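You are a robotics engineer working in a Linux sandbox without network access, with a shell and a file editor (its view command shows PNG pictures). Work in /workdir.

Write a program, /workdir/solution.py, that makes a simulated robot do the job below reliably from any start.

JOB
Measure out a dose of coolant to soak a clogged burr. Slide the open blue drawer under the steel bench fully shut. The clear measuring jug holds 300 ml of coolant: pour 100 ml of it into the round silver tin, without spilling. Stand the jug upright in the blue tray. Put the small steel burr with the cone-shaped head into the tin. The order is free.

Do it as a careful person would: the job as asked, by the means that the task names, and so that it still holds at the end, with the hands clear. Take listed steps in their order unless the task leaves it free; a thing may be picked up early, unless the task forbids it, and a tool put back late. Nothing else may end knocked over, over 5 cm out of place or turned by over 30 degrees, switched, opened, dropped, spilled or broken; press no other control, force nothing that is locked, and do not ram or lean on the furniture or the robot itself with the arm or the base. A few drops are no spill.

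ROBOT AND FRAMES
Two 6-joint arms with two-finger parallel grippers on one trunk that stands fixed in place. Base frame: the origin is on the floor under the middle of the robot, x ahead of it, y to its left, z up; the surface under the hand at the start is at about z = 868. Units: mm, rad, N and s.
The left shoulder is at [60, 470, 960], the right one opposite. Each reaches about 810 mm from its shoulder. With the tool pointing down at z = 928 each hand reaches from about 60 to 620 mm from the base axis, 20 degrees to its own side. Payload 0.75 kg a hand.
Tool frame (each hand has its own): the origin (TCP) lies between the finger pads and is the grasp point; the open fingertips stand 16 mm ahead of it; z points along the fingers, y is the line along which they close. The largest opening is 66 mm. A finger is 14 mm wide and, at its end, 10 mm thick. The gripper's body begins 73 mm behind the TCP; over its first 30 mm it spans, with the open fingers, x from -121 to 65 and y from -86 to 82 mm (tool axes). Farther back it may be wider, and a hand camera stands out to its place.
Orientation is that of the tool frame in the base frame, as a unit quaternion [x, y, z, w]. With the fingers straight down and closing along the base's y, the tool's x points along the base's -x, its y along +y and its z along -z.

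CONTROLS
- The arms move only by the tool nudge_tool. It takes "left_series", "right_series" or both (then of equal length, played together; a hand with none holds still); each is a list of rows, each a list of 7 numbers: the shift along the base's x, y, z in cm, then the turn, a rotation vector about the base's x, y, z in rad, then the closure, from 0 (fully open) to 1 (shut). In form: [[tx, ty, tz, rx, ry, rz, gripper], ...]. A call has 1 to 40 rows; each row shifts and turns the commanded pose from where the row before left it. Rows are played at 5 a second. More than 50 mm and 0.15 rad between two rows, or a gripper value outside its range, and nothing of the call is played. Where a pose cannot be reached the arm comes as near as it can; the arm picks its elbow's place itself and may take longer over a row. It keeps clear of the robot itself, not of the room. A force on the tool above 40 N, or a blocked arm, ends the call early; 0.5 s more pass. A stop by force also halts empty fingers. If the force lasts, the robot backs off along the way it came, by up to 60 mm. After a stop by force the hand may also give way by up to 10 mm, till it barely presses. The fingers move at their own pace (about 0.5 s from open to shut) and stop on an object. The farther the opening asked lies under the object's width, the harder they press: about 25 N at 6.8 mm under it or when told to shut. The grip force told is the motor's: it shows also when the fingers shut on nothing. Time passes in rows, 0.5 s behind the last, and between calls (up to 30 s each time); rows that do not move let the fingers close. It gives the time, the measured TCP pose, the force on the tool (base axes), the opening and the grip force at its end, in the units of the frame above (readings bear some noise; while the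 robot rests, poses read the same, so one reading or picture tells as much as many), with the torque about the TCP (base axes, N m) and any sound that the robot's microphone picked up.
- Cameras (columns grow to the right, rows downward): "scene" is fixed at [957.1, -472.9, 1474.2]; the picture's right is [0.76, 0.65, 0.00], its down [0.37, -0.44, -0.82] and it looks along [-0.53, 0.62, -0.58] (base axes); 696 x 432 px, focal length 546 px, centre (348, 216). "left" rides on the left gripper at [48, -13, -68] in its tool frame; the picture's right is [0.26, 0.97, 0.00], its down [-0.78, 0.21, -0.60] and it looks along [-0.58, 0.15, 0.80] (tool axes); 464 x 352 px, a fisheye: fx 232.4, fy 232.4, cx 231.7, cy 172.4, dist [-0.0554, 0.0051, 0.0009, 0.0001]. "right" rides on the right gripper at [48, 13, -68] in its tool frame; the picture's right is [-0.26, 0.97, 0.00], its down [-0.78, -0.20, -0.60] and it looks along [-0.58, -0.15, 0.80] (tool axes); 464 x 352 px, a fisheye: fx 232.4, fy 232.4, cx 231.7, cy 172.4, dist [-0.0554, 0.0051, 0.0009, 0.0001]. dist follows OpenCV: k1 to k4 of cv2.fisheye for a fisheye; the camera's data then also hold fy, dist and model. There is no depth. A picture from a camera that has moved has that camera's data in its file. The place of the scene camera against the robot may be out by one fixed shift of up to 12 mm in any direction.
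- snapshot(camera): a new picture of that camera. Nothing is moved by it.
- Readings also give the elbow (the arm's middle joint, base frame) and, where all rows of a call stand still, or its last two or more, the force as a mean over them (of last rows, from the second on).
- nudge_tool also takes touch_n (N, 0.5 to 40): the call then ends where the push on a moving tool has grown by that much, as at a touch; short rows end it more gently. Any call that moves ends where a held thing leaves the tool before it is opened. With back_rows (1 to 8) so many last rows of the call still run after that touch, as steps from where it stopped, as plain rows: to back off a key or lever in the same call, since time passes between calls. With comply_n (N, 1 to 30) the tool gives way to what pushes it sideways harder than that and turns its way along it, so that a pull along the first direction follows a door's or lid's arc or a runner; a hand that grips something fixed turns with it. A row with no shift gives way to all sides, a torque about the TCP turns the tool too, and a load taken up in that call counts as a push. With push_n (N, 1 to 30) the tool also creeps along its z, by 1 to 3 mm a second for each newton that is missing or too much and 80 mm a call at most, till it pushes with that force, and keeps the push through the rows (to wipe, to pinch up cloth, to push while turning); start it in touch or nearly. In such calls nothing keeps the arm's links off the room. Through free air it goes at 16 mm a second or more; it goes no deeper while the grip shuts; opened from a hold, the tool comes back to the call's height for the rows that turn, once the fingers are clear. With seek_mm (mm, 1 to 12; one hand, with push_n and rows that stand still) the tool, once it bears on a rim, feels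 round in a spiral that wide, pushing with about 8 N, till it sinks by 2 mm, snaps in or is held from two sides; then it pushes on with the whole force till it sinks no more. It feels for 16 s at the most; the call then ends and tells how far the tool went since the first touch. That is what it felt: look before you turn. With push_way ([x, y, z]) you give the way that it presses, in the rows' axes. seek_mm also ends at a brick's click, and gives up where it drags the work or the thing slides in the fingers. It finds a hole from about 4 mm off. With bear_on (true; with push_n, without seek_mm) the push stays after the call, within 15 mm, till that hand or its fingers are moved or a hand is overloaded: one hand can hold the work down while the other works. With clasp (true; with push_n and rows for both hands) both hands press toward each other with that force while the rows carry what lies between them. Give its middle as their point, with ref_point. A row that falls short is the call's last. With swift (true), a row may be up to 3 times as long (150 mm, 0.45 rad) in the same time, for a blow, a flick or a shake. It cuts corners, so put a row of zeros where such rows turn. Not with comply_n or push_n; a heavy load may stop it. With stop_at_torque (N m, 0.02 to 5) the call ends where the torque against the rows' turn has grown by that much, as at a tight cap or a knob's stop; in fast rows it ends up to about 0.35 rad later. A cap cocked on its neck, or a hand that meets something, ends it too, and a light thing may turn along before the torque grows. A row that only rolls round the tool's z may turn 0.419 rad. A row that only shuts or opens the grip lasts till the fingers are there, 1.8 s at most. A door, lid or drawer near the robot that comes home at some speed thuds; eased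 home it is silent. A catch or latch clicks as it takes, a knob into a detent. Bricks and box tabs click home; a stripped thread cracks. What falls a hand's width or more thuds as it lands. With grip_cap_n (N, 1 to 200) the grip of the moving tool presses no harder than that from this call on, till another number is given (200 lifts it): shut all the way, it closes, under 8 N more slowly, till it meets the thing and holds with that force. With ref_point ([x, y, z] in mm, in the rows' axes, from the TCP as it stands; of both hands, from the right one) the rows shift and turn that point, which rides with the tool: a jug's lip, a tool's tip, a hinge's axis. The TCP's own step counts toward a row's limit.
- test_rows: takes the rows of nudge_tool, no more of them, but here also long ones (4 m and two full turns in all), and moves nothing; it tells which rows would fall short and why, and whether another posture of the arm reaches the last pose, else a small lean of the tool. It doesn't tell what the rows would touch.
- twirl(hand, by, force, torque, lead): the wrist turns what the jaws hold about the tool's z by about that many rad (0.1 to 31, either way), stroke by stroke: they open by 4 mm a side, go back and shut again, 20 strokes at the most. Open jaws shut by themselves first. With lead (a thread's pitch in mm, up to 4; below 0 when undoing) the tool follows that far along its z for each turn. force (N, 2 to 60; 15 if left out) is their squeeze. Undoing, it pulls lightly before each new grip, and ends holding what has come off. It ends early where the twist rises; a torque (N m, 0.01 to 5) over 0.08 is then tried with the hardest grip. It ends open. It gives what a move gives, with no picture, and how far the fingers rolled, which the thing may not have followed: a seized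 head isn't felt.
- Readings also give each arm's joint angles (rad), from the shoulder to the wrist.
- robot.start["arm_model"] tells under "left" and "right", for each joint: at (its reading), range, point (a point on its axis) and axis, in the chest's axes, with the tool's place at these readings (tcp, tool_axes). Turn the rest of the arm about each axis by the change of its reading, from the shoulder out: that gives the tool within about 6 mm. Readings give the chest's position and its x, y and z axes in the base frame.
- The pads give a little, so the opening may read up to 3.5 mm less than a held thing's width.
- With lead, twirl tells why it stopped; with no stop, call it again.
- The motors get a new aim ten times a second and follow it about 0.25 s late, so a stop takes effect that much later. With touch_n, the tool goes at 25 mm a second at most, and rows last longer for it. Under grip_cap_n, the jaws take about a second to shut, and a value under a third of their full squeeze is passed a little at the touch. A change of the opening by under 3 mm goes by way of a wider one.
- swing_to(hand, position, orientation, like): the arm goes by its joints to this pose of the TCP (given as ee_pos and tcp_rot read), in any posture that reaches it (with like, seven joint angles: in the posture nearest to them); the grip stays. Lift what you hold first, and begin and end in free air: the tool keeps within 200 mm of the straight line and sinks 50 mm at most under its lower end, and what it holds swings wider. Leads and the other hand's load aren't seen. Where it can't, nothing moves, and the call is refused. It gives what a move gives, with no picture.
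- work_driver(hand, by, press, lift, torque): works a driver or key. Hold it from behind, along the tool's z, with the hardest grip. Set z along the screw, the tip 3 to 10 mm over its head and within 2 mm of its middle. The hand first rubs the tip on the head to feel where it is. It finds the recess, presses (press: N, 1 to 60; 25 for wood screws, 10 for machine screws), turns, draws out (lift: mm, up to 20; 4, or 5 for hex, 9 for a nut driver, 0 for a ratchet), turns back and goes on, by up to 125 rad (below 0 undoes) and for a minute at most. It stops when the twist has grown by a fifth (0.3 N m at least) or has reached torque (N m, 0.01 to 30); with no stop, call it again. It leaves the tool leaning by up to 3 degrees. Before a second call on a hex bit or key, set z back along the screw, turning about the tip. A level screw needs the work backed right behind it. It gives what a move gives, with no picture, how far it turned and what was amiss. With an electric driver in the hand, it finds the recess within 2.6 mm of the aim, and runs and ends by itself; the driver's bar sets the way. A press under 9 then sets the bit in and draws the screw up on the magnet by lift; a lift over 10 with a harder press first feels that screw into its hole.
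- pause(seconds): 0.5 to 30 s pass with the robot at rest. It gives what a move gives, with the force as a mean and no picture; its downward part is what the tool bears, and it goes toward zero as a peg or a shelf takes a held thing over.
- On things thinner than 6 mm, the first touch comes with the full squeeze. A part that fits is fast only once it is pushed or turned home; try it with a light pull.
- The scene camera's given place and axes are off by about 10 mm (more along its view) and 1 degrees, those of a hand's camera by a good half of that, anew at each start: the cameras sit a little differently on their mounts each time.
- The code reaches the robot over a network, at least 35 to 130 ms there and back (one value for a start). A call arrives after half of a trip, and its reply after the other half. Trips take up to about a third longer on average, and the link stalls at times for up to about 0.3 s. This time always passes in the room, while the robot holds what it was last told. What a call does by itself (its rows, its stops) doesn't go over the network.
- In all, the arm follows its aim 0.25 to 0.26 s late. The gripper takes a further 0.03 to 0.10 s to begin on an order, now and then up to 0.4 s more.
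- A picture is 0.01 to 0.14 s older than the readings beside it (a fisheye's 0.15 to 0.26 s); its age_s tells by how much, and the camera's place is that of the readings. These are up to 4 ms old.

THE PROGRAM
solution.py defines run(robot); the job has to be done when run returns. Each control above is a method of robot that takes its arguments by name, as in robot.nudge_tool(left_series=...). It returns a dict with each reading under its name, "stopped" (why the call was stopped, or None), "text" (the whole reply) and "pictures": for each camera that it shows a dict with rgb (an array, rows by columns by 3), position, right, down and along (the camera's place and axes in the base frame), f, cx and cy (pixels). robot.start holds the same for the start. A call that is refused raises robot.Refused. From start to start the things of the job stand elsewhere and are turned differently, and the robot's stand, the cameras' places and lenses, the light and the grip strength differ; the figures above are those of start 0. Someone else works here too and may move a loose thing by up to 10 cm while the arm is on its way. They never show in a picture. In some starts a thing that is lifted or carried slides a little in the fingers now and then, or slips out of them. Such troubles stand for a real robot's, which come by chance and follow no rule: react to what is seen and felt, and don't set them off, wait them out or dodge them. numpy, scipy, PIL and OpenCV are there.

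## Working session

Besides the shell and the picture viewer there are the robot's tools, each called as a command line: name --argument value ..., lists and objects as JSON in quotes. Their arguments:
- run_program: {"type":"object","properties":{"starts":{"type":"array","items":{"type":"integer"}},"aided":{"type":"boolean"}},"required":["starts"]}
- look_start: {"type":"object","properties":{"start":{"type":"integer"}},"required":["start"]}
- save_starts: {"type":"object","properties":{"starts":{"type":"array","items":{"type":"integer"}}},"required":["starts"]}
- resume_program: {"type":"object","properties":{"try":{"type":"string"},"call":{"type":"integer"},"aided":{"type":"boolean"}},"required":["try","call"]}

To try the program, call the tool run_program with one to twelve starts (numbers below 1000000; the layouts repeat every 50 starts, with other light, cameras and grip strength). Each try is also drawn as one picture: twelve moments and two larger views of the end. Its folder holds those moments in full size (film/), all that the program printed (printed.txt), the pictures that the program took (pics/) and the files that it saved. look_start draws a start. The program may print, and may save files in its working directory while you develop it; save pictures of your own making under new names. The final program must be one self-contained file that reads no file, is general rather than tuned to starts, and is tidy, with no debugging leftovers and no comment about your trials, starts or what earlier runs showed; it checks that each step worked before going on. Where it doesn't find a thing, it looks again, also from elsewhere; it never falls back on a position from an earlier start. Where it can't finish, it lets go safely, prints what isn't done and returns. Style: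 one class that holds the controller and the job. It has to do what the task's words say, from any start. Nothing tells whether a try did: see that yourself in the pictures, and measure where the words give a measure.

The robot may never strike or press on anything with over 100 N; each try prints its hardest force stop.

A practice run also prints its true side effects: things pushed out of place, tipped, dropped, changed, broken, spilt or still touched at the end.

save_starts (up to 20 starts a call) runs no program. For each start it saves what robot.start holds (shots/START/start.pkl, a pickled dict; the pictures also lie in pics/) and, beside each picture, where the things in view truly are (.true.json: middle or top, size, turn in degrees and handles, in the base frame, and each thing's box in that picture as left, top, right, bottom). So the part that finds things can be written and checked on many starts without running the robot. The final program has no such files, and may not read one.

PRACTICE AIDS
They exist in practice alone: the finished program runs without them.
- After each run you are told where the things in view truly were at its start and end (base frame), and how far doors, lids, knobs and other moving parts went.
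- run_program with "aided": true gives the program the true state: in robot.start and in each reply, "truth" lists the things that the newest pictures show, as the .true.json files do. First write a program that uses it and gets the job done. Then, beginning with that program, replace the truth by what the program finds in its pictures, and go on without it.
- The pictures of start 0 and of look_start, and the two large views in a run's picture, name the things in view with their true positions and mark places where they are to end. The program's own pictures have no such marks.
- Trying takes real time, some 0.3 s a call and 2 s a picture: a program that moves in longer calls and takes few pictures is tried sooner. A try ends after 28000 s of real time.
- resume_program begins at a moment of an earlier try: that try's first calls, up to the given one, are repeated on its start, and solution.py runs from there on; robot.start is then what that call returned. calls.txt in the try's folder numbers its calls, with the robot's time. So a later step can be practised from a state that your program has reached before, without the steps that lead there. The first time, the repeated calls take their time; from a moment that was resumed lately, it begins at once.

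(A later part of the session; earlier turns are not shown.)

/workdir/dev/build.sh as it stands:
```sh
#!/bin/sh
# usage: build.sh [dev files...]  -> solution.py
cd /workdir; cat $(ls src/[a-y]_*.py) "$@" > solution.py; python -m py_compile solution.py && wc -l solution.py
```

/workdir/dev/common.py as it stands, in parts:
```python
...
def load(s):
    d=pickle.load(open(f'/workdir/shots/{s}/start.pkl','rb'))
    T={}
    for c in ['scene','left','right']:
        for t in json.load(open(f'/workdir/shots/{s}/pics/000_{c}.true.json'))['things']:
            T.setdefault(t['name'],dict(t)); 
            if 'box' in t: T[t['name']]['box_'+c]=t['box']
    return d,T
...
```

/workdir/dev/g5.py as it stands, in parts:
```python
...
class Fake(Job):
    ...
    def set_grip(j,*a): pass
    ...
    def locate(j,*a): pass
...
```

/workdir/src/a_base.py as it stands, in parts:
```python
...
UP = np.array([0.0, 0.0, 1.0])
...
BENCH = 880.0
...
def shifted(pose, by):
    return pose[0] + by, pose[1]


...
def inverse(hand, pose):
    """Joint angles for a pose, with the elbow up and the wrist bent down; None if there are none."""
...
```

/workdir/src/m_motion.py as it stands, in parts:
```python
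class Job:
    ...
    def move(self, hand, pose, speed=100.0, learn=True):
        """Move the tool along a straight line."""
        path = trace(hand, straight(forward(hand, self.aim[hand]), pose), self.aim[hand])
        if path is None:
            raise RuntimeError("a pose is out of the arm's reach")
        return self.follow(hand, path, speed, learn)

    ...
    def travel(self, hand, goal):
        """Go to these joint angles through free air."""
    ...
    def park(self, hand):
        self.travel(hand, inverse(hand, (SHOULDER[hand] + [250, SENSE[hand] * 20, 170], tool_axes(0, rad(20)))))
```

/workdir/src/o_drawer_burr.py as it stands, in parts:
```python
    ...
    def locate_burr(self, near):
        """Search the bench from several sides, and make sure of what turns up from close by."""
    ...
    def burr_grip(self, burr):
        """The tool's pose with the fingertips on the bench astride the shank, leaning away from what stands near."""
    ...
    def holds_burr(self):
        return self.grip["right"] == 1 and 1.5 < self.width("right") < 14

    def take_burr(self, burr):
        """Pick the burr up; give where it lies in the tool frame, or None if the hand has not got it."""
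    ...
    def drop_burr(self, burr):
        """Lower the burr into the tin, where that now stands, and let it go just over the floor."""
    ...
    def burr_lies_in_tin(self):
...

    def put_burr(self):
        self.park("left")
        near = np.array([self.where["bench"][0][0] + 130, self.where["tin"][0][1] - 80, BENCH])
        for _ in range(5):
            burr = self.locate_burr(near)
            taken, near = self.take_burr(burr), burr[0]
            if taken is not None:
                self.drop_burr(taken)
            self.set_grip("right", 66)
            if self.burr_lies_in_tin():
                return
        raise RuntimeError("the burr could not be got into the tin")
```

```bash
cd /workdir && cat src/d_outlines.py; cat dev/dbg.py dev/p5.py dev/tr.sh; nproc
```

```text
# ---------------------------------------------------------------- outlines of the things

def finger_outline(eye=None):
    """Edges of the open fingers that the hand's camera sees, in the tool frame."""
    return joined([part for s in (1, -1) for part in (
        line([-1.2, 32.5 * s, 16], [-17.3, 36.8 * s, -29], 16), line([-1.2, 32.5 * s, 16], [8.4, 32.5 * s, 16], 6),
        line([8.4, 34.5 * s, 16], [14.6, 46.9 * s, -14], 16))])


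def flanks(eye, foot, top, height, count):
    """The two sides and the near edge of the foot of a round vessel, where the eye sees them."""
    facing = bearing(eye)
    cosine = (foot + (top - foot) * eye[2] / height) / np.hypot(eye[0], eye[1])
    if cosine > 0.97:
        return []
    half = np.arccos(cosine)
    sides = [line(foot * heading(a), top * heading(a) + height * UP, count) for a in (facing - half, facing + half)]
    return sides + [arc(foot, 0, facing - half, facing + half, 14)]


def mount_error(view, tool):
    """How far a hand's camera sits from its given place, told by where it sees the open fingers."""
    points, tangents = (part @ tool[1].T for part in finger_outline())
    shifts = np.mgrid[-16:17:2, -16:17:2, -33:34:3].reshape(3, -1).T @ view["axes"]
    score = agreement(blur(view["edges"], 2), *across(view, tool[0] + shifts[:, None] + points, tangents)).mean(1)
    seen, score = fit(view, finger_outline, (tool[0] + shifts[score.argmax()], tool[1]),
                      np.array([8, 8, 8, 0.01, 0.01, 0.01]), (4, 3, 2, 1.5, 1.2))
    return view["axes"] @ (tool[0] - seen[0]), score


def cover_fingers(view, tool, opening):
    """Leave the hand's own fingers out of its camera's view."""
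    for s in (1, -1):
        corners = np.array([[-2.5, -1, 18], [10, -1, 18], [10, 4, 18], [17, 17, -14], [22, 42, -42], [8, 70, -66],
                            [-60, 40, -90], [-34, 6, -66]]) * [1, s, 1] + [0, s * opening / 2, 0]
        border = joined([line(a, b, 12) for a, b in zip(corners, np.roll(corners, -1, 0))])[0]
        cv2.fillPoly(view["free"], [project(view, tool[0] + border @ tool[1].T).round().astype(np.int32)], 0)
    view["edges"] *= view["free"][..., None]


def tin_outline(eye):
    return joined([arc(42, 49), *flanks(eye, 42.3, 42.3, 49, 8)])


def bore(level):
    return 46.8 + 0.089 * level


def level_of(volume):
    """How high so many ml stand in the upright jug."""
    return (np.cbrt(bore(2.3) ** 3 + 3000 * 0.089 * volume / np.pi) - bore(0)) / 0.089


def jug_body(eye, level):
    """What shows of the jug however it is turned; level is the height of the coolant in it."""
    return joined([arc(bore(level), level), arc(59.1, 144, count=40), *flanks(eye, 47.2, 60.3, 144, 18)])


def handle_bar(eye):
    """The middle line of the handle, a bent bar of oval section at the jug's +x, its way, and its half width as seen."""
    knots = np.array([[68, 132], [80, 131.5], [90, 128], [95.8, 116], [95.6, 96], [94.7, 77], [94.2, 57], [93.2, 38]])
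    r, z = (np.interp(np.arange(0, 7, 0.33), np.arange(8), column) for column in knots.T)
    middle = np.stack([r, 0 * r, z], 1)
    along = unit(np.gradient(middle, axis=0))
    side, face = unit(np.cross(along, eye - middle)), np.cross(along, [0, 1, 0])
    a, b = 5.6 * (side * face).sum(1), 11.5 * side[:, 1]
    return middle, along, (5.6 * a[:, None] * face + 11.5 * np.outer(b, [0, 1, 0])) / np.hypot(a, b)[:, None]


def jug_handle(eye):
    """The handle and the spout opposite."""
    middle, along, half = handle_bar(eye)
    angle = np.linspace(-0.5, 0.5, 14)
    radius = -59.1 - 10.3 * np.exp(-0.5 * (angle / 0.23) ** 2)
    spout = np.stack([radius * np.cos(angle), radius * np.sin(angle), np.full(14, 144.5)], 1)
    return joined([(middle + half, along), (middle - half, along), (spout, unit(np.gradient(spout, axis=0)))])


def held_outline(eye):
    """What the camera of the hand that holds the handle sees of the jug: its foot, its floor and the handle's end."""
    facing, half = bearing(eye), np.arccos(49.2 / np.hypot(eye[0], eye[1]))
    middle, size = np.array([91.8, 0, 40.7]), np.array([5.4, 11.6, 12.7])
    sight = (eye - middle) / size
    side, angle = unit(np.cross(sight, UP)), np.linspace(0, np.pi, 30)[:, None]
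    around = np.cos(angle) * side + np.sin(angle) * np.cross(unit(sight), side)
    end = middle + size * (sight / (sight @ sight) + np.sqrt(1 - 1 / (sight @ sight)) * around)
    return joined([*(arc(r, z, facing - half, facing + half, 30) for r, z in ((49.2, 0), (47.7, 3.6))),
                   *flanks(eye, 49.2, 53.9, 70, 12)[:2], (end, unit(np.gradient(end, axis=0))),
                   *(line(point, point + [1.9, 0, 26], 10) for point in end[[0, -1]])])


def jug_outline(eye, level):
    points, tangents = jug_body(eye, level)
    plain = (points[:, 2] < 110) | (points[:, 0] > -50)
    return joined([(points[plain], tangents[plain]), jug_handle(eye)])


# ---------------------------------------------------------------- finding the things

def bench_grid(near, span, step):
    return np.mgrid[-span:span + 1:step, -span:span + 1:step, 0:1].reshape(3, -1).T + [near[0], near[1], BENCH]


def peaks(places, score, count, apart):
    """The best places that lie well apart."""
    found, score = [], score.copy()
    for _ in range(count):
        found.append(places[score.argmax()])
        score[np.linalg.norm(places - found[-1], axis=1) < apart] = -9
    return found


def ring_means(view, channel, places, radii, z):
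    """Means of a channel on rings about each of many places."""
    means = []
    for radius in radii:
        pixels = project(view, places[:, None] + arc(radius, z, count=10)[0])
        free = sample(view["free"], pixels)
        means.append((sample(view[channel], pixels) * free).sum(1) / (free.sum(1) + 0.01))
    return means


def find_round(view, outline, radius, z, near, span, prior):
    """The best fit of a vessel that stands on the bench and shows a circle of this radius at this height."""
    places = bench_grid(near, span, 5)
    points, tangents = arc(radius, z, count=28)
    score = agreement(blur(view["edges"], 1.5), *across(view, places[:, None] + points, tangents)).mean(1)
    starts = peaks(places, score + prior(places), 4, 25)

    def best_fit(poses):
        fits = [fit(view, outline, pose, STANDING) for pose in poses]
        return max(((pose, score + prior(pose[0][None])[0]) for pose, score in fits), key=lambda f: f[1])

    foot, axes = best_fit((place, np.eye(3)) for place in starts)[0]
    leans = [axes, np.eye(3), *(turn(0.06 * heading(a)) for a in np.arange(6) * np.pi / 3)]
    return best_fit((foot + z * (axes[:, 2] - lean[:, 2]), lean) for lean in leans)


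STANDING = np.array([20, 20, 10, 0.05, 0.05, 1e-3])
TURNS = rad(np.arange(0, 360, 2))
GOOD_FIT = {"tin": 0.62, "jug": 0.5}
SIDES = [(0, 55), (-60, 48), (60, 48), (-25, 68), (30, 38)]     # sides and heights to look from, in degrees


def find_tin(view, near, span):
    def not_coolant(places):
        inner, outer = ring_means(view, "light", places, (30, 62), 50)
        return -np.clip(3 * (inner - outer), 0, 0.4)
    return find_round(view, tin_outline, 42, 49, near, span, not_coolant)


def find_jug(view, near, span, level):
    def greenish(places):
        inner, outer = ring_means(view, "green", places, (35, 85), level)
        return np.clip(15 * (inner - outer) - 0.3, -0.4, 0)
    return find_round(view, lambda eye: jug_body(eye, level), bore(level), level, near, span, greenish)


def turn_scores(view, pose):
    """For each of the jug's TURNS, how well the picture shows the handle there, by its edges and its green tint."""
    edges, scores = blur(view["edges"], 0.6), []
    for axes in (pose[1] @ about_z(a) for a in TURNS):
        eye = (view["eye"] - pose[0]) @ axes
        (points, tangents), (middle, _, half) = ([part @ axes.T for part in shape(eye)] for shape in (jug_handle, handle_bar))
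        centre = project(view, pose[0] + middle)
        side = np.array([[[1]], [[-1]]]) * (project(view, pose[0] + middle + half) - centre)
        inner, outer = centre + 0.6 * side, centre + side + 2 * unit(side)
        tint = (sample(view["green"], inner) - sample(view["green"], outer)) * (sample(view["free"], outer) > 0.9).all(0)
        band = (np.clip(tint / 0.008, -1, 1) * np.exp(-(tint / 0.06) ** 2)).min(axis=0)
        scores.append(agreement(edges, *across(view, pose[0] + points, tangents)).mean() + band.mean())
    return np.array(scores) - np.median(scores)


# ======================= development only =======================
import pickle, time, traceback
np.set_printoptions(precision=1,suppress=True,linewidth=200)
class Dbg(Job):
    def __init__(s,robot):
        s.log=[]; s.T={}; s.mlog=[]; s.tag=''
        for t in robot.start.get('truth') or []: s.T[t['name']]=t
        super().__init__(robot); s.ncall=0
    def call(s,control,**a):
        r=super().call(control,**a); s.ncall=getattr(s,'ncall',0)+1
        for t in r.get('truth') or []: s.T[t['name']]=t
        if r.get('stopped'): print('STOPPED',s.ncall,control,r['stopped'])
        snd=[l for l in r.get('text','').split('\n') if 'sound' in l or 'heard' in l or 'short' in l]
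        if snd: print('TEXT',s.ncall,snd)
        if control=='snapshot':
            s.log.append(dict(pic=r['pictures'][a['camera']],cam=a['camera'],tag=s.tag,n=s.ncall,T=dict(s.T),mount=dict(s.mount),way={h:w.copy() for h,w in s.way.items()},hold=s.hold and (s.hold.hand,s.hold.held,s.hold.grip.held),where=dict(s.where),read={k:v for k,v in s.state.items() if k.startswith(('left_','right_','time'))}))
        return r
    def follow(s,hand,path,*a,**k):
        b=s.bias[hand].copy(); q0=s.joints(hand); r=super().follow(hand,path,*a,**k)
        s.mlog.append(dict(hand=hand,aim=s.aim[hand].copy(),q0=q0,q=s.joints(hand),cmd=inverse(hand,s.sent[hand]),way=s.way[hand].copy(),load=(s.hold.held,s.hold.weight) if s.holds_jug(hand) else (None,0.),bias=b,tag=s.tag,n=s.ncall))
        return r
    def dump(s):
        pickle.dump(s.log,open('log.pkl','wb')); pickle.dump(s.mlog,open('mlog.pkl','wb'))
    def snap(s,c): return s.call('snapshot',camera=c)['pictures'][c]
    def rep(s,h,tag=''):
        p,R=s.pose(h); pc,Rc=forward(h,s.aim[h])
        print(f"{tag:8s} n={s.ncall} p={p.round()} e={(p-pc).round()} r={np.degrees(turn_of(R@Rc.T))} w={s.width(h)} q={np.degrees(s.joints(h)).round(0)}")
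    def true_jug(s,show=True):
        j=s.T['measuring jug']; y=rad(j['yaw']); c=np.array(j['centre'])-13*heading(y); c[2]=880
        if show: print('     JUG',j['centre'],'yaw',j['yaw'],'tilt',j['tilt'],j['foot_top_z'][0],j['handles'][0],{k:v for k,v in j.items() if k not in('name','centre','yaw','tilt','foot_top_z','handles','size','box')})
        return c,y
def run(robot):
    d=Dbg(robot)
    try: experiment(d)
    except Exception: traceback.print_exc(file=__import__('sys').stdout)
    d.dump()
def terr(d,tag):
    try:
        J,y=d.true_jug(False); N=np.array(d.T['offcut tin']['centre'])-25*UP; r=d.T['raw tray']; w=d.where
        d.say(tag,'jug',w['jug'][0]-J,'%.0f'%np.degrees(wrap(bearing(w['jug'][1][:,0])-y)),'tin',w['tin'][0]-N,'tray',(w['tray'][0]-r['top'])[:2],'%.0f'%np.degrees(wrap(2*bearing(w['tray'][1][:,0])-2*rad(r['yaw']))/2),'off',np.degrees(d.offset['left']),np.degrees(d.offset['right']))
    except KeyError as e: d.say(tag,'off',np.degrees(d.offset['left']),np.degrees(d.offset['right']),{k:v[0].round() for k,v in d.where.items()})
def fmt(a):
    if isinstance(a,Grip): return 'grip%s'%[(i,k) for i,G in enumerate(GRIPS) for k,g in enumerate(G) if g is a]
    if isinstance(a,tuple) and len(a)==2 and isinstance(a[1],np.ndarray) and a[1].shape==(3,3): return '(%s yaw%.0f tilt%.1f)'%(a[0].round(),np.degrees(bearing(a[1][:,0])),np.degrees(np.arccos(np.clip(a[1][2,2],-1,1))))
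    if isinstance(a,(tuple,list)): return '['+','.join(fmt(x) for x in a)+']'
    if isinstance(a,dict): return 'view'
    if isinstance(a,(float,np.floating)): return '%.2f'%a
    return str(a)
def experiment(d):
    out=open('trace.txt','w')
    def say(*a): print('%3d %5.1f'%(d.ncall,d.state['time']),*a,file=out,flush=True)
    d.say=say
    def tj():
        j=d.T.get('measuring jug'); return '' if not j else 'TRUE %s y%s t%s f%s'%(j['centre'],j['yaw'],j['tilt'],j['foot_top_z'][0])
    def hook(name,after=None,pre=False):
        f=getattr(d,name)
        def g(*a,**k):
            if pre: say('>',name,fmt(a)); d.tag=name
            try: r=f(*a,**k)
            except RuntimeError as e: say('!',name,e,after(*a) if after else ''); raise
            say('<',name,fmt(a) if not pre else '','->',fmt(r),after(*a) if after else ''); return r
        setattr(d,name,g)
    def st(h,*a):
        p,R=d.pose(h); pc,Rc=forward(h,d.aim[h]); return f"p={p.round()} e={(p-pc).round()} r={np.degrees(turn_of(R@Rc.T))} w={d.width(h)} F={d.state[h+'_force']}"
    def hold(*a):
        H=d.hold
        if H is None: return tj()
        j=compose(d.pose(H.hand),H.held)
        return f"sc={d.sc:.2f} slid d={invert(H.held)[0]-invert(H.grip.held)[0]} r={np.degrees(turn_of(H.held[1].T@H.grip.held[1]))} est {compose(j,(np.array([13,0,72.5]),np.eye(3)))[0].round()} {fmt(j)} w={d.width(H.hand)} b={burden(H,d.aim[H.hand]):.1f}{'*' if H.strained else ''} q3={np.degrees(d.aim[H.hand][2]):.0f} F={d.state[H.hand+'_force']} "+tj()
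    d.sc=0; fh=find_held
    def fh2(*a):
        r=fh(*a); d.sc=r[1]; return r
    globals()['find_held']=fh2
    for n in ('shut_drawer','put_burr','pour_dose','stow_jug','let_go','take_burr','drop_burr','push_drawer','instalments','stand_for','stand_down','carry','recover'): hook(n,pre=True)
    hook('survey',lambda:terr(d,'survey'),True); hook('locate',lambda *a:terr(d,'locate')); hook('locate_tray',lambda *a:terr(d,'tray'))
    hook('take_jug',hold,True); hook('put_jug',hold,True); hook('see_hold',hold); hook('release')
    hook('move',st); hook('reach',lambda h,*a:st(h)+' q3=%.0f'%np.degrees(d.aim[h][2])); hook('set_grip',st); hook('gauge',hold)
    for n in ('see_drawer','burr_in','burr_lies_in_tin','best_grip','spot','jug_in_tray','last_look','tray_from_scene','tip'): hook(n)
    t0=time.time(); d.work()
    tr=open('trace.txt').read().split('\n'); print(len(tr),'trace lines; calls',d.ncall,'pics',len(d.log),'real %.0f s'%(time.time()-t0))
#!/bin/sh
# usage: tr.sh run  -> compact jug trace
awk '/> pour_dose/{p=1} p' /workdir/runs/$1/trace.txt | grep -v '< spot\|< move\|< set_grip\|< reach\|< tip\|< release\|< locate_tray\|< locate \|< carry\|< stand_for' | sed 's/slid d=//; s/-> //; s/see_hold  */sh /; s/\. / /g; s/\.\]/]/g; s/\.0,/,/g; s/\.0\]/]/g; s/  */ /g; s/([^(]*yaw\(-*[0-9]*\) tilt\([0-9.]*\)) w=/y\1 t\2 w=/' | cut -c1-${2:-200}
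2
```

```bash
cd /workdir && dev/tr.sh 023_start1 190 | awk '/> stow_jug/{p=1} p' | tail -42
```

```text
185 296.9 > carry [([453 -50 880] yaw168 tilt0.0)]
187 300.3 < sh [] False sc=0.57 [ 1.4 -0.6 -2.2] r=[ 0.2 2.2 -0.1] est [ 436 -398 1030] y-79 t0.7 w=21.6 b=8.1 q3=89 F=[0.9, -0.8, -11.9] TRUE [439, -399, 1030] y-80.0 t1 f956.0
189 301.9 < sh [] False sc=0.60 [ 1.4 -0.6 -2.2] r=[ 0.2 2.2 -0.1] est [ 460 -364 1029] y-84 t1.0 w=21.6 b=8.2 q3=90 F=[17.9, -5.4, -4] TRUE [463, -365, 1029] y-85.0 t2 f954.0
191 303.5 < sh [] False sc=0.62 [ 1.4 -0.6 -2.2] r=[ 0.2 2.2 -0.1] est [ 483 -333 1030] y-89 t0.7 w=21.6 b=8.4 q3=91 F=[15.7, -4, -4.6] TRUE [485, -334, 1030] y-90.0 t1 f956.0
193 305.3 < sh [] False sc=0.73 [ 1.4 -0.6 -2.2] r=[ 0.2 2.2 -0.1] est [ 507 -301 1030] y-95 t0.9 w=21.6 b=8.6 q3=91 F=[18.9, -3.3, -3.9] TRUE [509, -303, 1031] y-95.0 t1 f956.0
195 307.0 < sh [] False sc=0.73 [ 1.4 -0.6 -2.2] r=[ 0.2 2.2 -0.1] est [ 531 -268 1028] y-101 t0.5 w=21.6 b=8.8 q3=92 F=[15.4, -1.1, -4.4] TRUE [533, -270, 1029] y-102.0 t1 f955.0
197 309.4 < sh [] True sc=0.69 [ 1.6 -0.6 -0 ] r=[ 0.2 5.1 -0.3] est [ 531 -266 979] y-101 t2.0 w=21.6 b=8.9 q3=96 F=[1.9, -0.4, 2.7] TRUE [533, -268, 980] y-102.0 t2 f904.0
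199 310.9 < sh [] False sc=0.69 [ 1.6 -0.6 -0 ] r=[ 0.2 5.1 -0.3] est [ 532 -260 984] y-101 t1.1 w=21.6 b=9.0 q3=97 F=[1.3, 1.2, 1.3] TRUE [534, -262, 985] y-102.0 t1 f911.0
203 331.7 < sh [] False sc=0.67 [ 1.6 -0.6 -0 ] r=[ 0.2 5.1 -0.3] est [442 -48 983] y168 t0.8 w=21.6 b=10.6 q3=75 F=[-5, -18.5, -4] TRUE [442, -48, 981] y168.0 t1 f908.0
203 331.7 > put_jug [([453 -50 880] yaw168 tilt0.0)]
215 345.4 < put_jug None TRUE [442, -46, 952] y168.0 t0 f880.0
218 355.2 locate jug [-0.5 -3.3 0 ] 0 tin [-0.6 -0.3 0 ] tray [ -2 -10] -1 off [-0.3 0.3 0 0.3 0.9 -3.5] [-0.3 0.5 -0.5 0.3 1.3 3.5]
223 359.9 < tray_from_scene [] ([520 180 880] yaw162 tilt0.0) 
223 359.9 tray jug [-0.5 -3.3 0 ] 0 tin [-0.6 -0.3 0 ] tray [8 0] -1 off [-0.3 0.3 0 0.3 0.9 -3.5] [-0.3 0.5 -0.5 0.3 1.3 3.5]
223 359.9 < jug_in_tray [] False 
226 365.2 locate jug [ 0.5 -2.7 0 ] 0 tin [-0.4 -0.6 0 ] tray [8 0] -1 off [-0.3 0.5 -0.3 0.3 1 -3.3] [-0.3 0.5 -0.6 0.3 1.4 3.5]
226 365.2 < best_grip [left] [left,grip[(0, 0)]] 
227 366.3 > take_jug [left,grip[(0, 0)]]
231 373.6 < last_look [left] ([457 -49 881] yaw168 tilt0.3) 
238 381.5 < sh [] True sc=0.59 [3.9 0.8 5.7] r=[ 0.1 -0.3 -0.5] est [458 -48 949] y168 t0.7 w=21.8 b=11.5 q3=72 F=[-6.8, 12.8, 0.9] TRUE [456, -47, 953] y169.0 t0 f880.0
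238 381.5 < take_jug None sc=0.59 [3.9 0.8 5.7] r=[ 0.1 -0.3 -0.5] est [458 -48 949] y168 t0.7 w=21.8 b=11.5 q3=72 F=[-6.8, 12.8, 0.9] TRUE [456, -47, 953] y169.0 t0 f880.0
238 381.5 > carry [([530 190 884] yaw-168 tilt0.0)]
240 384.6 < sh [] False sc=0.55 [3.9 0.8 5.7] r=[ 0.1 -0.3 -0.5] est [458 -46 989] y168 t0.6 w=21.8 b=11.5 q3=68 F=[0.5, -1.9, -12.4] TRUE [456, -45, 993] y169.0 t0 f920.0
242 386.8 < sh [] False sc=0.56 [3.9 0.8 5.7] r=[ 0.1 -0.3 -0.5] est [468 14 988] y172 t0.6 w=21.8 b=10.4 q3=82 F=[7.7, -20.1, -4.8] TRUE [466, 14, 991] y172.0 t0 f918.0
244 389.2 < sh [] False sc=0.66 [3.9 0.8 5.7] r=[ 0.1 -0.3 -0.5] est [ 468 14 1033] y172 t0.4 w=21.8 b=10.4 q3=77 F=[1.7, -1.1, -12.6] TRUE [466, 15, 1036] y173.0 t1 f963.0
246 390.9 < sh [] False sc=0.64 [3.9 0.8 5.7] r=[ 0.1 -0.3 -0.5] est [ 475 53 1033] y174 t0.5 w=21.8 b=9.8 q3=84 F=[8.3, -19.7, -2.4] TRUE [473, 53, 1035] y175.0 t1 f961.0
248 392.5 < sh [] True sc=0.65 [3.2 0.7 5.8] r=[ 0.1 0.3 -0.4] est [ 484 93 1032] y178 t0.2 w=21.8 b=9.2 q3=90 F=[8.5, -17.1, -2.9] TRUE [482, 92, 1036] y179.0 t1 f962.0
250 393.5 < sh [] False sc=0.64 [3.2 0.7 5.8] r=[ 0.1 0.3 -0.4] est [ 485 93 1034] y178 t0.8 w=21.8 b=9.2 q3=90 F=[2.8, -7.6, 0.2] TRUE [483, 92, 1037] y179.0 t1 f964.0
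252 395.2 < sh [] False sc=0.59 [3.2 0.7 5.8] r=[ 0.1 0.3 -0.4] est [ 501 132 1032] y-176 t0.6 w=21.8 b=9.0 q3=92 F=[10, -16.3, -4] TRUE [499, 132, 1035] y-176.0 t1 f962.0
254 396.8 < sh [] True sc=0.60 [3.1 0.8 5.8] r=[-0.1 1.1 -0.4] est [ 513 171 1031] y-171 t0.3 w=21.8 b=8.8 q3=93 F=[6.6, -7.5, -6.8] TRUE [512, 170, 1035] y-170.0 t1 f961.0
256 397.9 < sh [] False sc=0.57 [3.1 0.8 5.8] r=[-0.1 1.1 -0.4] est [ 516 169 1033] y-171 t0.8 w=21.8 b=8.9 q3=93 F=[-0.2, -0.6, 3.1] TRUE [514, 168, 1037] y-171.0 t0 f964.0
258 399.6 < sh [] False sc=0.60 [3.1 0.8 5.8] r=[-0.1 1.1 -0.4] est [ 519 189 1032] y-168 t0.5 w=21.8 b=8.7 q3=94 F=[10.6, -15.3, -3.9] TRUE [517, 188, 1035] y-167.0 t0 f962.0
259 399.6 < tray_from_scene [] ([530 200 880] yaw162 tilt0.0) 
259 399.6 > put_jug [([530 190 884] yaw-168 tilt0.0)]
272 416.6 < put_jug None TRUE [520, 185, 956] y-168.0 t0 f884.0
275 422.8 locate jug [1.5 1.9 0 ] 0 tin [-0.9 0.2 0 ] tray [8 0] -1 off [-0.2 0.3 0.1 0.2 0.9 -3.1] [-0.2 0.5 -0.6 0.3 1.4 3.5]
280 426.7 < tray_from_scene [] ([530 190 880] yaw165 tilt0.0) 
280 426.7 tray jug [1.5 1.9 0 ] 0 tin [-0.9 0.2 0 ] tray [-2 0] -1 off [-0.2 0.3 0.1 0.2 0.9 -3.1] [-0.2 0.5 -0.6 0.3 1.4 3.5]
280 426.7 < jug_in_tray [] True 
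280 426.7 < stow_jug None 
280 426.7 > let_go []
284 434.1 < let_go None 
```

```bash
cd /workdir && awk '/> put_burr/{p=1} /> instalments/{p=0} p' runs/023_start9/trace.txt | cut -c1-170 | sed 's/  */ /g' | head -60; ls runs/023_start9
```

```text
 43 84.8 > put_burr []
 46 91.2 < burr_in [view,[ 526. -318.2 880. ],220] -> ([ 512. -300. 880.] yaw180 tilt0.0) 
 48 93.2 < burr_in [view,[ 512. -300.2 880. ],120] -> ([ 510. -300. 880.] yaw180 tilt0.0) 
 48 93.2 > take_burr [([ 510. -300. 880.] yaw180 tilt0.0)]
 50 96.1 < burr_in [view,[ 510. -300.2 880. ],30] -> ([ 512. -298. 880.] yaw180 tilt0.0) 
 51 97.5 < set_grip [right,24] -> None p=[ 483. -299. 981.] e=[-1. 1. 0.] r=[ 0.1 -0.1 0.1] w=23.6 F=[6.6, 1.8, -3.9]
 53 100.4 < move [right,([ 517. -298. 931.] yaw-180 tilt160.0),60] -> None p=[ 517. -299. 932.] e=[-0. -1. 1.] r=[-0.1 0.1 -0.1] w=23.6 F=[-13.3, -5.1, -0.5]
 54 102.0 < move [right,([ 517. -298. 908.] yaw-180 tilt160.0),30] -> None p=[ 517. -299. 908.] e=[ 0. -1. -1.] r=[ 0. -0.3 0.2] w=23.6 F=[3.3, 1.5, 6.7]
 55 103.0 < move [right,([ 517. -298. 904.] yaw180 tilt160.0),15] -> None p=[ 516. -299. 902.] e=[-1. -1. -2.] r=[-0.1 0.5 -0.2] w=23.6 F=[-4.0, -3.4, 2.3]
 56 104.1 < move [right,([ 517. -298. 900.] yaw180 tilt160.0),15] -> None p=[ 516. -298. 900.] e=[-1. -0. -0.] r=[ 0.2 0.2 -0.1] w=23.6 F=[2.3, 1.2, 5.6]
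 57 105.1 < move [right,([ 517. -298. 896.] yaw180 tilt160.0),15] -> None p=[ 516. -298. 897.] e=[-1. 0. 1.] r=[ 0.3 0.2 -0.1] w=23.6 F=[1.6, 1.0, 8.0]
 58 106.1 < move [right,([ 517. -298. 892.] yaw180 tilt160.0),15] -> None p=[ 516. -298. 897.] e=[-0. 0. 4.] r=[ 0.2 -0.1 -0.1] w=23.6 F=[2.5, 1.8, 16.1]
 60 108.2 < set_grip [right,0] -> None p=[ 516. -297. 897.] e=[-0. 1. 2.] r=[ 0.2 0. -0.3] w=4.1 F=[2.5, 1.9, 0.8]
 61 109.6 < move [right,([ 517. -298. 921.] yaw-180 tilt160.0),40] -> None p=[ 515. -297. 921.] e=[-2. 1. -0.] r=[ 0.7 0.5 -0.6] w=4.1 F=[-0.9, 0.5, -8.8]
 62 111.6 < move [right,([ 486. -298. 981.] yaw-180 tilt160.0),60] -> None p=[ 486. -299. 980.] e=[-0. -1. -0.] r=[-0.2 0.2 -0.3] w=4.2 F=[7.7, 2.7, -4.2]
 62 111.6 < take_burr -> [8.7 0. 9.8] 
 62 111.6 > drop_burr [[8.7 0. 9.8]]
 64 117.5 < spot [right,view,tin] -> False 
 66 124.6 < spot [right,view,tin] -> True 
 66 124.6 locate jug [-2.5 1.4 0. ] -3 tin [-0.8 2.9 0. ] tray [ 6. -10.] 1 off [ 1.3 -0.1 0.1 -3.5 -0. -1.3] [ 0.9 0. 0.2 -1.8 -0. -5. ]
 66 124.6 < locate [right,[tin]] -> None None
 68 130.1 < spot [right,view,tin] -> True 
 69 134.7 < move [right,([ 613. -314. 907.] yaw-45 tilt170.0),40] -> None p=[ 614. -313. 907.] e=[1. 1. 0.] r=[ 0. -0.4 0.2] w=0.2 F=[4.2, 0.8, 6.8]
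 70 135.9 < set_grip [right,16] -> None p=[ 614. -311. 907.] e=[1. 3. 0.] r=[ 0.2 -0.5 0.4] w=15.3 F=[0.8, 0.3, 7.3]
 71 139.1 < move [right,([ 614. -314. 972.] yaw-45 tilt170.0),60] -> None p=[ 613. -315. 970.] e=[-2. -1. -2.] r=[ 0.1 0.4 -0.1] w=16.1 F=[3.0, 1.4, 5.0]
 71 139.1 < drop_burr -> None 
 72 140.5 < set_grip [right,66] -> None p=[ 612. -316. 970.] e=[-2. -2. -2.] r=[ 0. 0.5 -0.1] w=65.9 F=[2.2, 0.0, 4.1]
 74 142.9 < spot [right,view,tin] -> True 
 74 142.9 < burr_lies_in_tin [] -> True 
 74 142.9 < put_burr -> None 
 74 142.9 > pour_dose []
 77 145.8 < spot [right,view,jug] -> True 
 77 145.8 < spot [right,view,tin] -> True 
 77 145.8 locate jug [-4.7 -0.5 0. ] -1 tin [-0.8 1.5 0. ] tray [ 6. -10.] 1 off [ 1.5 -0.1 0.1 -3.5 -0. -1.1] [ 0.7 -0.2 0.5 -1.8 0.2 -5.2]
 77 145.8 < locate [right,[jug,tin]] -> None None
 77 145.8 < best_grip [right] -> [right,grip[(2, 19)]] 
 78 149.8 > take_jug [right,grip[(2, 19)]]
 81 155.0 < last_look [right] -> ([654. -64. 881.] yaw5 tilt0.6) 
 82 156.3 < set_grip [right,36] -> None p=[ 575. -90. 1065.] e=[-1. -0. 0.] r=[-0.1 0.5 0.2] w=35.9 F=[-11.6, -5.0, -1.4]
 83 160.8 < reach [right,[ 0.6 0.7 0.8 0.5 0.8 -0.6],60] -> None p=[ 592. -39. 1071.] e=[-3. 1. -2.] r=[-0.2 -0. 0.5] w=35.9 F=[2.9, 0.9, 4.9] q3=44
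 84 162.2 < reach [right,[ 0.6 0.7 0.8 0.5 0.8 -0.7],60] -> None p=[ 602. -34. 1041.] e=[-1. 1. -2.] r=[ 0. 0.5 -0.2] w=35.9 F=[-2.9, -1.8, 4.3] q3=45
 85 164.0 < reach [right,[ 0.6 0.8 0.8 0.6 0.7 -0.7],30] -> None p=[ 607. -32. 1021.] e=[-1. -0. 1.] r=[0.2 0.3 0.2] w=35.9 F=[-0.8, 0.5, 3.9] q3=46
 86 165.2 < set_grip [right,0] -> None p=[ 609. -33. 1020.] e=[ 0. -1. -1.] r=[ 0.2 0. -0.1] w=10.2 F=[19.3, 11.3, 11.6]
 86 165.2 < see_hold [] -> False sc=0.00 slid d=[0. 0. 0.] r=[0. 0. 0.] est [665. -66. 953.] ([652. -67. 881.] yaw4 tilt0.2) w=10.2 b=13.6* q3=46 F=[19.3, 11.3, 11.6] TRU
 86 165.2 < take_jug -> None sc=0.00 slid d=[0. 0. 0.] r=[0. 0. 0.] est [665. -66. 953.] ([652. -67. 881.] yaw4 tilt0.2) w=10.2 b=13.6* q3=46 F=[19.3, 11.3, 11.6] TRUE [
 86 165.2 > stand_for [right]
 87 166.1 > carry [([ 500. -159. 881.] yaw-86 tilt0.0)]
 88 168.7 < see_hold [] -> False sc=0.00 slid d=[0. 0. 0.] r=[0. 0. 0.] est [684. -43. 981.] ([678. -33. 909.] yaw3 tilt10.2) w=5.4 b=13.9* q3=46 F=[-17.7, -10.8, -5.0] T
 90 172.7 < see_hold [] -> False sc=0.00 slid d=[0. 0. 0.] r=[0. 0. 0.] est [691. -45. 994.] ([687. -33. 922.] yaw-1 tilt11.8) w=5.6 b=13.9* q3=45 F=[3.2, 2.6, -3.6] TRUE
 91 173.8 < see_hold [] -> False sc=0.00 slid d=[0. 0. 0.] r=[0. 0. 0.] est [689. -48. 980.] ([684. -38. 907.] yaw-1 tilt9.9) w=5.6 b=13.9* q3=46 F=[2.4, 2.3, 2.0] TRUE [
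 93 180.1 < see_hold [] -> False sc=0.00 slid d=[0. 0. 0.] r=[0. 0. 0.] est [696. -57. 988.] ([693. -46. 915.] yaw-10 tilt10.8) w=5.6 b=14.0* q3=45 F=[-14.6, -9.1, -8.5] 
 94 180.9 < see_hold [] -> False sc=0.00 slid d=[0. 0. 0.] r=[0. 0. 0.] est [695. -56. 989.] ([692. -44. 916.] yaw-10 tilt10.9) w=5.6 b=14.0* q3=45 F=[0.2, 1.6, -14.1] TR
 97 200.1 < see_hold [] -> False sc=0.00 slid d=[0. 0. 0.] r=[0. 0. 0.] est [ 527. -187. 993.] ([ 539. -181. 920.] yaw-87 tilt11.0) w=5.6 b=12.2* q3=46 F=[15.2, 16.8, -
 97 200.1 < carry -> None 
 97 200.1 > put_jug [([ 500. -159. 881.] yaw-86 tilt0.0)]
 98 202.8 < move [right,([ 535. -115. 1020.] yaw149 tilt125.0),25] -> None p=[ 538. -119. 1022.] e=[ 4. -4. 2.] r=[-3.1 -0.8 0.5] w=5.2 F=[14.1, 12.3, 9.1]
100 204.8 < set_grip [right,36] -> None p=[ 538. -119. 1021.] e=[-1. 1. -1.] r=[0.1 0.3 0.2] w=36.6 F=[0.0, 0.4, -0.4]
101 206.2 < reach [right,[ 0.9 0.7 0.8 -1. 1.5 1.4],50] -> None p=[ 534. -125. 1042.] e=[-1. 0. -3.] r=[ 0. 0.3 -0.1] w=36.6 F=[3.2, 4.1, -5.4] q3=45
102 207.6 < reach [right,[ 0.9 0.7 0.8 -1. 1.5 1.4],50] -> None p=[ 528. -133. 1074.] e=[-1. -1. -1.] r=[-0.3 0.1 -0.2] w=36.6 F=[0.9, -0.5, -7.5] q3=44
103 211.9 < reach [right,[ 1. 0.8 0.6 -1. 1.7 1.4],50] -> None p=[ 480. -86. 1060.] e=[-1. -2. -5.] r=[-1. 0.7 -0.2] w=36.6 F=[-14.1, -25.4, -7.9] q3=37
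calls.txt
film
film.png
log.pkl
mlog.pkl
pics
printed.txt
solution.py
trace.txt
```

```bash
cd /workdir && cat runs/023_start9/printed.txt | cut -c1-250; sed -n 66,73p runs/023_start9/calls.txt | cut -c1-200; python - <<'E'
import pickle
for r,name in (('023_start1','raw tray'),('023_start9','offcut tin'),('023_start9','cone burr')):
    L=pickle.load(open(f'runs/{r}/log.pkl','rb')); last=None
    if name not in L[-1]['T']: print(L[-1]['T'].keys()); continue
    for e in L:
        t=e['T'].get(name)
        if t:
            v=(tuple(t.get('centre') or t.get('top')),t['yaw'])
            if v!=last: print(r,name,e['n'],e['tag'],v); last=v
E
```

```text
STOPPED 89 nudge_tool stopped in row 13 (right hand): the force on the tool passed its limit at 40 N (the readings are from after the stop); the commanded pose is now the measured one
STOPPED 92 nudge_tool stopped in row 25 (right hand): the force on the tool passed its limit at 40 N (the readings are from after the stop); the commanded pose is now the measured one
Done; the tin holds about 104 ml.
258 trace lines; calls 292 pics 93 real 1084 s
66 124.7 s snapshot
67 130.1 s nudge_tool
68 130.2 s snapshot
69 134.7 s nudge_tool
70 135.9 s nudge_tool
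71 139.1 s nudge_tool
72 140.5 s nudge_tool
73 142.9 s nudge_tool
023_start1 raw tray 5 survey ((519.0, 183.0, 884.0), 161.0)
023_start1 raw tray 101 put_jug ((522.0, 190.0, 884.0), 163.0)
023_start9 offcut tin 5 survey ((598.0, -239.0, 905.0), -3.0)
023_start9 offcut tin 64 drop_burr ((622.0, -323.0, 905.0), -3.0)
023_start9 offcut tin 74 drop_burr ((617.0, -324.0, 905.0), -2.0)
023_start9 cone burr 5 survey ((513.0, -300.0, 885.0), -90.0)
023_start9 cone burr 64 drop_burr ((599.0, -241.0, 958.0), 143.0)
023_start9 cone burr 66 drop_burr ((508.0, -255.0, 1122.0), -64.0)
023_start9 cone burr 68 drop_burr ((623.0, -321.0, 959.0), 45.0)
023_start9 cone burr 74 drop_burr ((615.0, -328.0, 889.0), 39.0)
```

```bash
cd /workdir && dev/tr.sh 023_start1 190 | head -16; python - <<'E'
import pickle
L=pickle.load(open(f'runs/023_start1/log.pkl','rb'))
print([(e['n'],e['cam'],e['T']['raw tray']['top'][:2]) for e in L if 55<e['n']<110])
E
grep -n "tray" runs/023_start1/trace.txt | head -5 | cut -c1-200
```

```text
 72 117.4 > pour_dose []
 75 120.1 locate jug [-2.5 -1.1 0 ] 0 tin [-0.8 -1.2 0 ] tray [ 1 -3] 1 off [-0.2 0.5 -0.1 0.2 0.8 -3.2] [-0.4 0.3 -0.3 0.4 1.3 3.1]
 75 120.1 < best_grip [right] [right,grip[(1, 18)]] 
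 76 125.2 > take_jug [right,grip[(1, 18)]]
 78 128.3 < last_look [right] ([613 -96 878] yaw-2 tilt0.4) 
 85 137.2 < sh [] False sc=0.00 [0 0 0] r=[0 0 0] est [630 -94 953] y-2 t1.0 w=9.0 b=13.0* q3=53 F=[6.6, 2.7, 8.1] TRUE [639, -79, 954] y12.0 t1 f879.0
 85 137.2 < take_jug None sc=0.00 [0 0 0] r=[0 0 0] est [630 -94 953] y-2 t1.0 w=9.0 b=13.0* q3=53 F=[6.6, 2.7, 8.1] TRUE [639, -79, 954] y12.0 t1 f879.0
 85 137.2 > stand_for [right]
 86 137.9 > carry [([ 524 -422 878] yaw-138 tilt0.0)]
 87 140.2 < sh [] False sc=0.00 [0 0 0] r=[0 0 0] est [650 -71 979] y-3 t11.0 w=6.4 b=13.3* q3=53 F=[-3.3, -3.4, -3] TRUE [659, -47, 977] y12.0 t17 f881.0
 90 163.6 < sh [] False sc=0.00 [0 0 0] r=[0 0 0] est [ 515 -463 977] y-139 t10.1 w=5.5 b=11.2* q3=53 F=[13.4, 5.7, -0.4] TRUE [531, -485, 967] y-121.0 t15 f874.0
 90 163.6 > put_jug [([ 524 -422 878] yaw-138 tilt0.0)]
 98 181.3 < put_jug None TRUE [528, -468, 952] y-117.0 t0 f880.0
101 188.7 locate jug [-1.9 1.1 0 ] -1 tin [-0.5 -0.4 0 ] tray [ -2 -10] -1 off [-0.2 0.4 -0.1 0.3 0.9 -3.4] [-0.3 0.5 -0.6 0.3 1.4 3.5]
101 188.7 < best_grip [right] [right,grip[(0, 0)]] 
102 189.8 > take_jug [right,grip[(0, 0)]]
[(66, 'right', [519.0, 183.0]), (72, 'right', [519.0, 183.0]), (75, 'right', [519.0, 183.0]), (78, 'right', [519.0, 183.0]), (101, 'right', [522.0, 190.0]), (107, 'right', [522.0, 190.0])]
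8:  9  16.9 locate jug [-4.2  3.   0. ] 0 tin [-0.7  1.4  0. ] tray [-19.  -3.] 1 off [0. 0. 0. 0. 0. 0.] [ 0.  -0.1  0.3  0.5  0.9  2.6]
16: 16  33.3 locate jug [-1.8 -0.3  0. ] 0 tin [ 0.9 -1.4  0. ] tray [-19.  -3.] 1 off [-0.2  0.5 -0.2  0.2  0.8 -3. ] [-0.4 -0.1  0.3  0.5  0.9  2.5]
18: 21  39.6 < tray_from_scene [] -> ([500. 180. 880.] yaw162 tilt0.0) 
19: 21  39.6 tray jug [-1.8 -0.3  0. ] 0 tin [ 0.9 -1.4  0. ] tray [ 1. -3.] 1 off [-0.2  0.5 -0.2  0.2  0.8 -3. ] [-0.4 -0.1  0.3  0.5  0.9  2.5]
20: 21  39.6 < locate_tray [] -> None None
```

View /workdir/runs/023_start1/film.png

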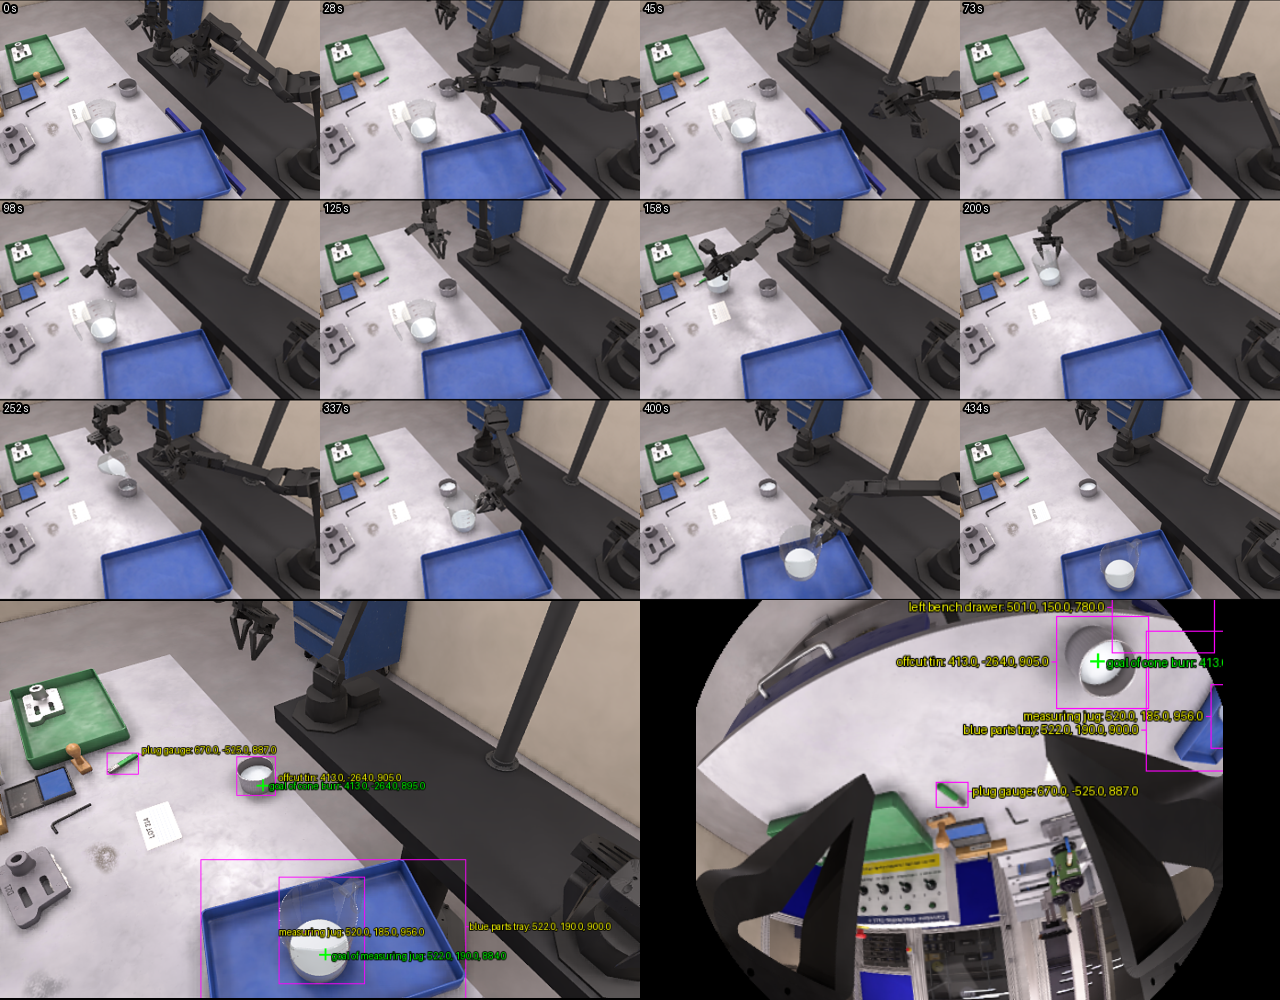

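```bash
cd /workdir/dev && cat ed.py && python - <<'E'
from ed import *
import re
p='../src/o_drawer_burr.py'; s=open(p).read()
i=s.index('    def put_burr(self):')
s=s[:i]+'''    def lay_burr_back(self, burr):
        """Lay the burr down again where it was picked up."""
        tool = self.burr_grip(burr)
        self.travel("right", inverse("right", shifted(tool, -90 * tool[1][:, 2])))
        self.move("right", shifted(tool, 4 * UP), 30)
        self.set_grip("right", 24)
        self.move("right", shifted(tool, -90 * tool[1][:, 2]), 60)

    def put_burr(self):
        self.park("left")
        if "tin" not in self.where:
            self.locate("right", ("tin",))
        near = np.array([self.where["bench"][0][0] + 130, self.where["tin"][0][1] - 80, BENCH])
        for _ in range(5):
            burr = self.locate_burr(near)
            taken, near = self.take_burr(burr), burr[0]
            try:
                if taken is not None:
                    self.drop_burr(taken)
            finally:
                if self.holds_burr():
                    self.lay_burr_back(burr)
            self.set_grip("right", 66)
            if self.burr_lies_in_tin():
                return
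        raise RuntimeError("the burr could not be got into the tin")
'''
open(p,'w').write(s)
E
cd .. && dev/build.sh dev/dbg.py dev/p5.py && python -c "import solution"
```

```text
def sub(p,a,b):
    p='/workdir/src/'+p; s=open(p).read(); assert s.count(a)==1,(p,a,s.count(a)); open(p,'w').write(s.replace(a,b))
def redef(p,name,new,indent='    '):
    """replace the def `name` (up to next def / comment rule at the same indent) by new text"""
    import re
    p='/workdir/src/'+p; s=open(p).read()
    m=re.search(r'^%sdef %s\(.*?(?=^\n+%s(def |# ---|[A-Z])|\Z)'%(indent,name,indent),s,re.S|re.M); assert m,name
    open(p,'w').write(s[:m.start()]+new.lstrip('\n')+s[m.end():])
1737 solution.py
```

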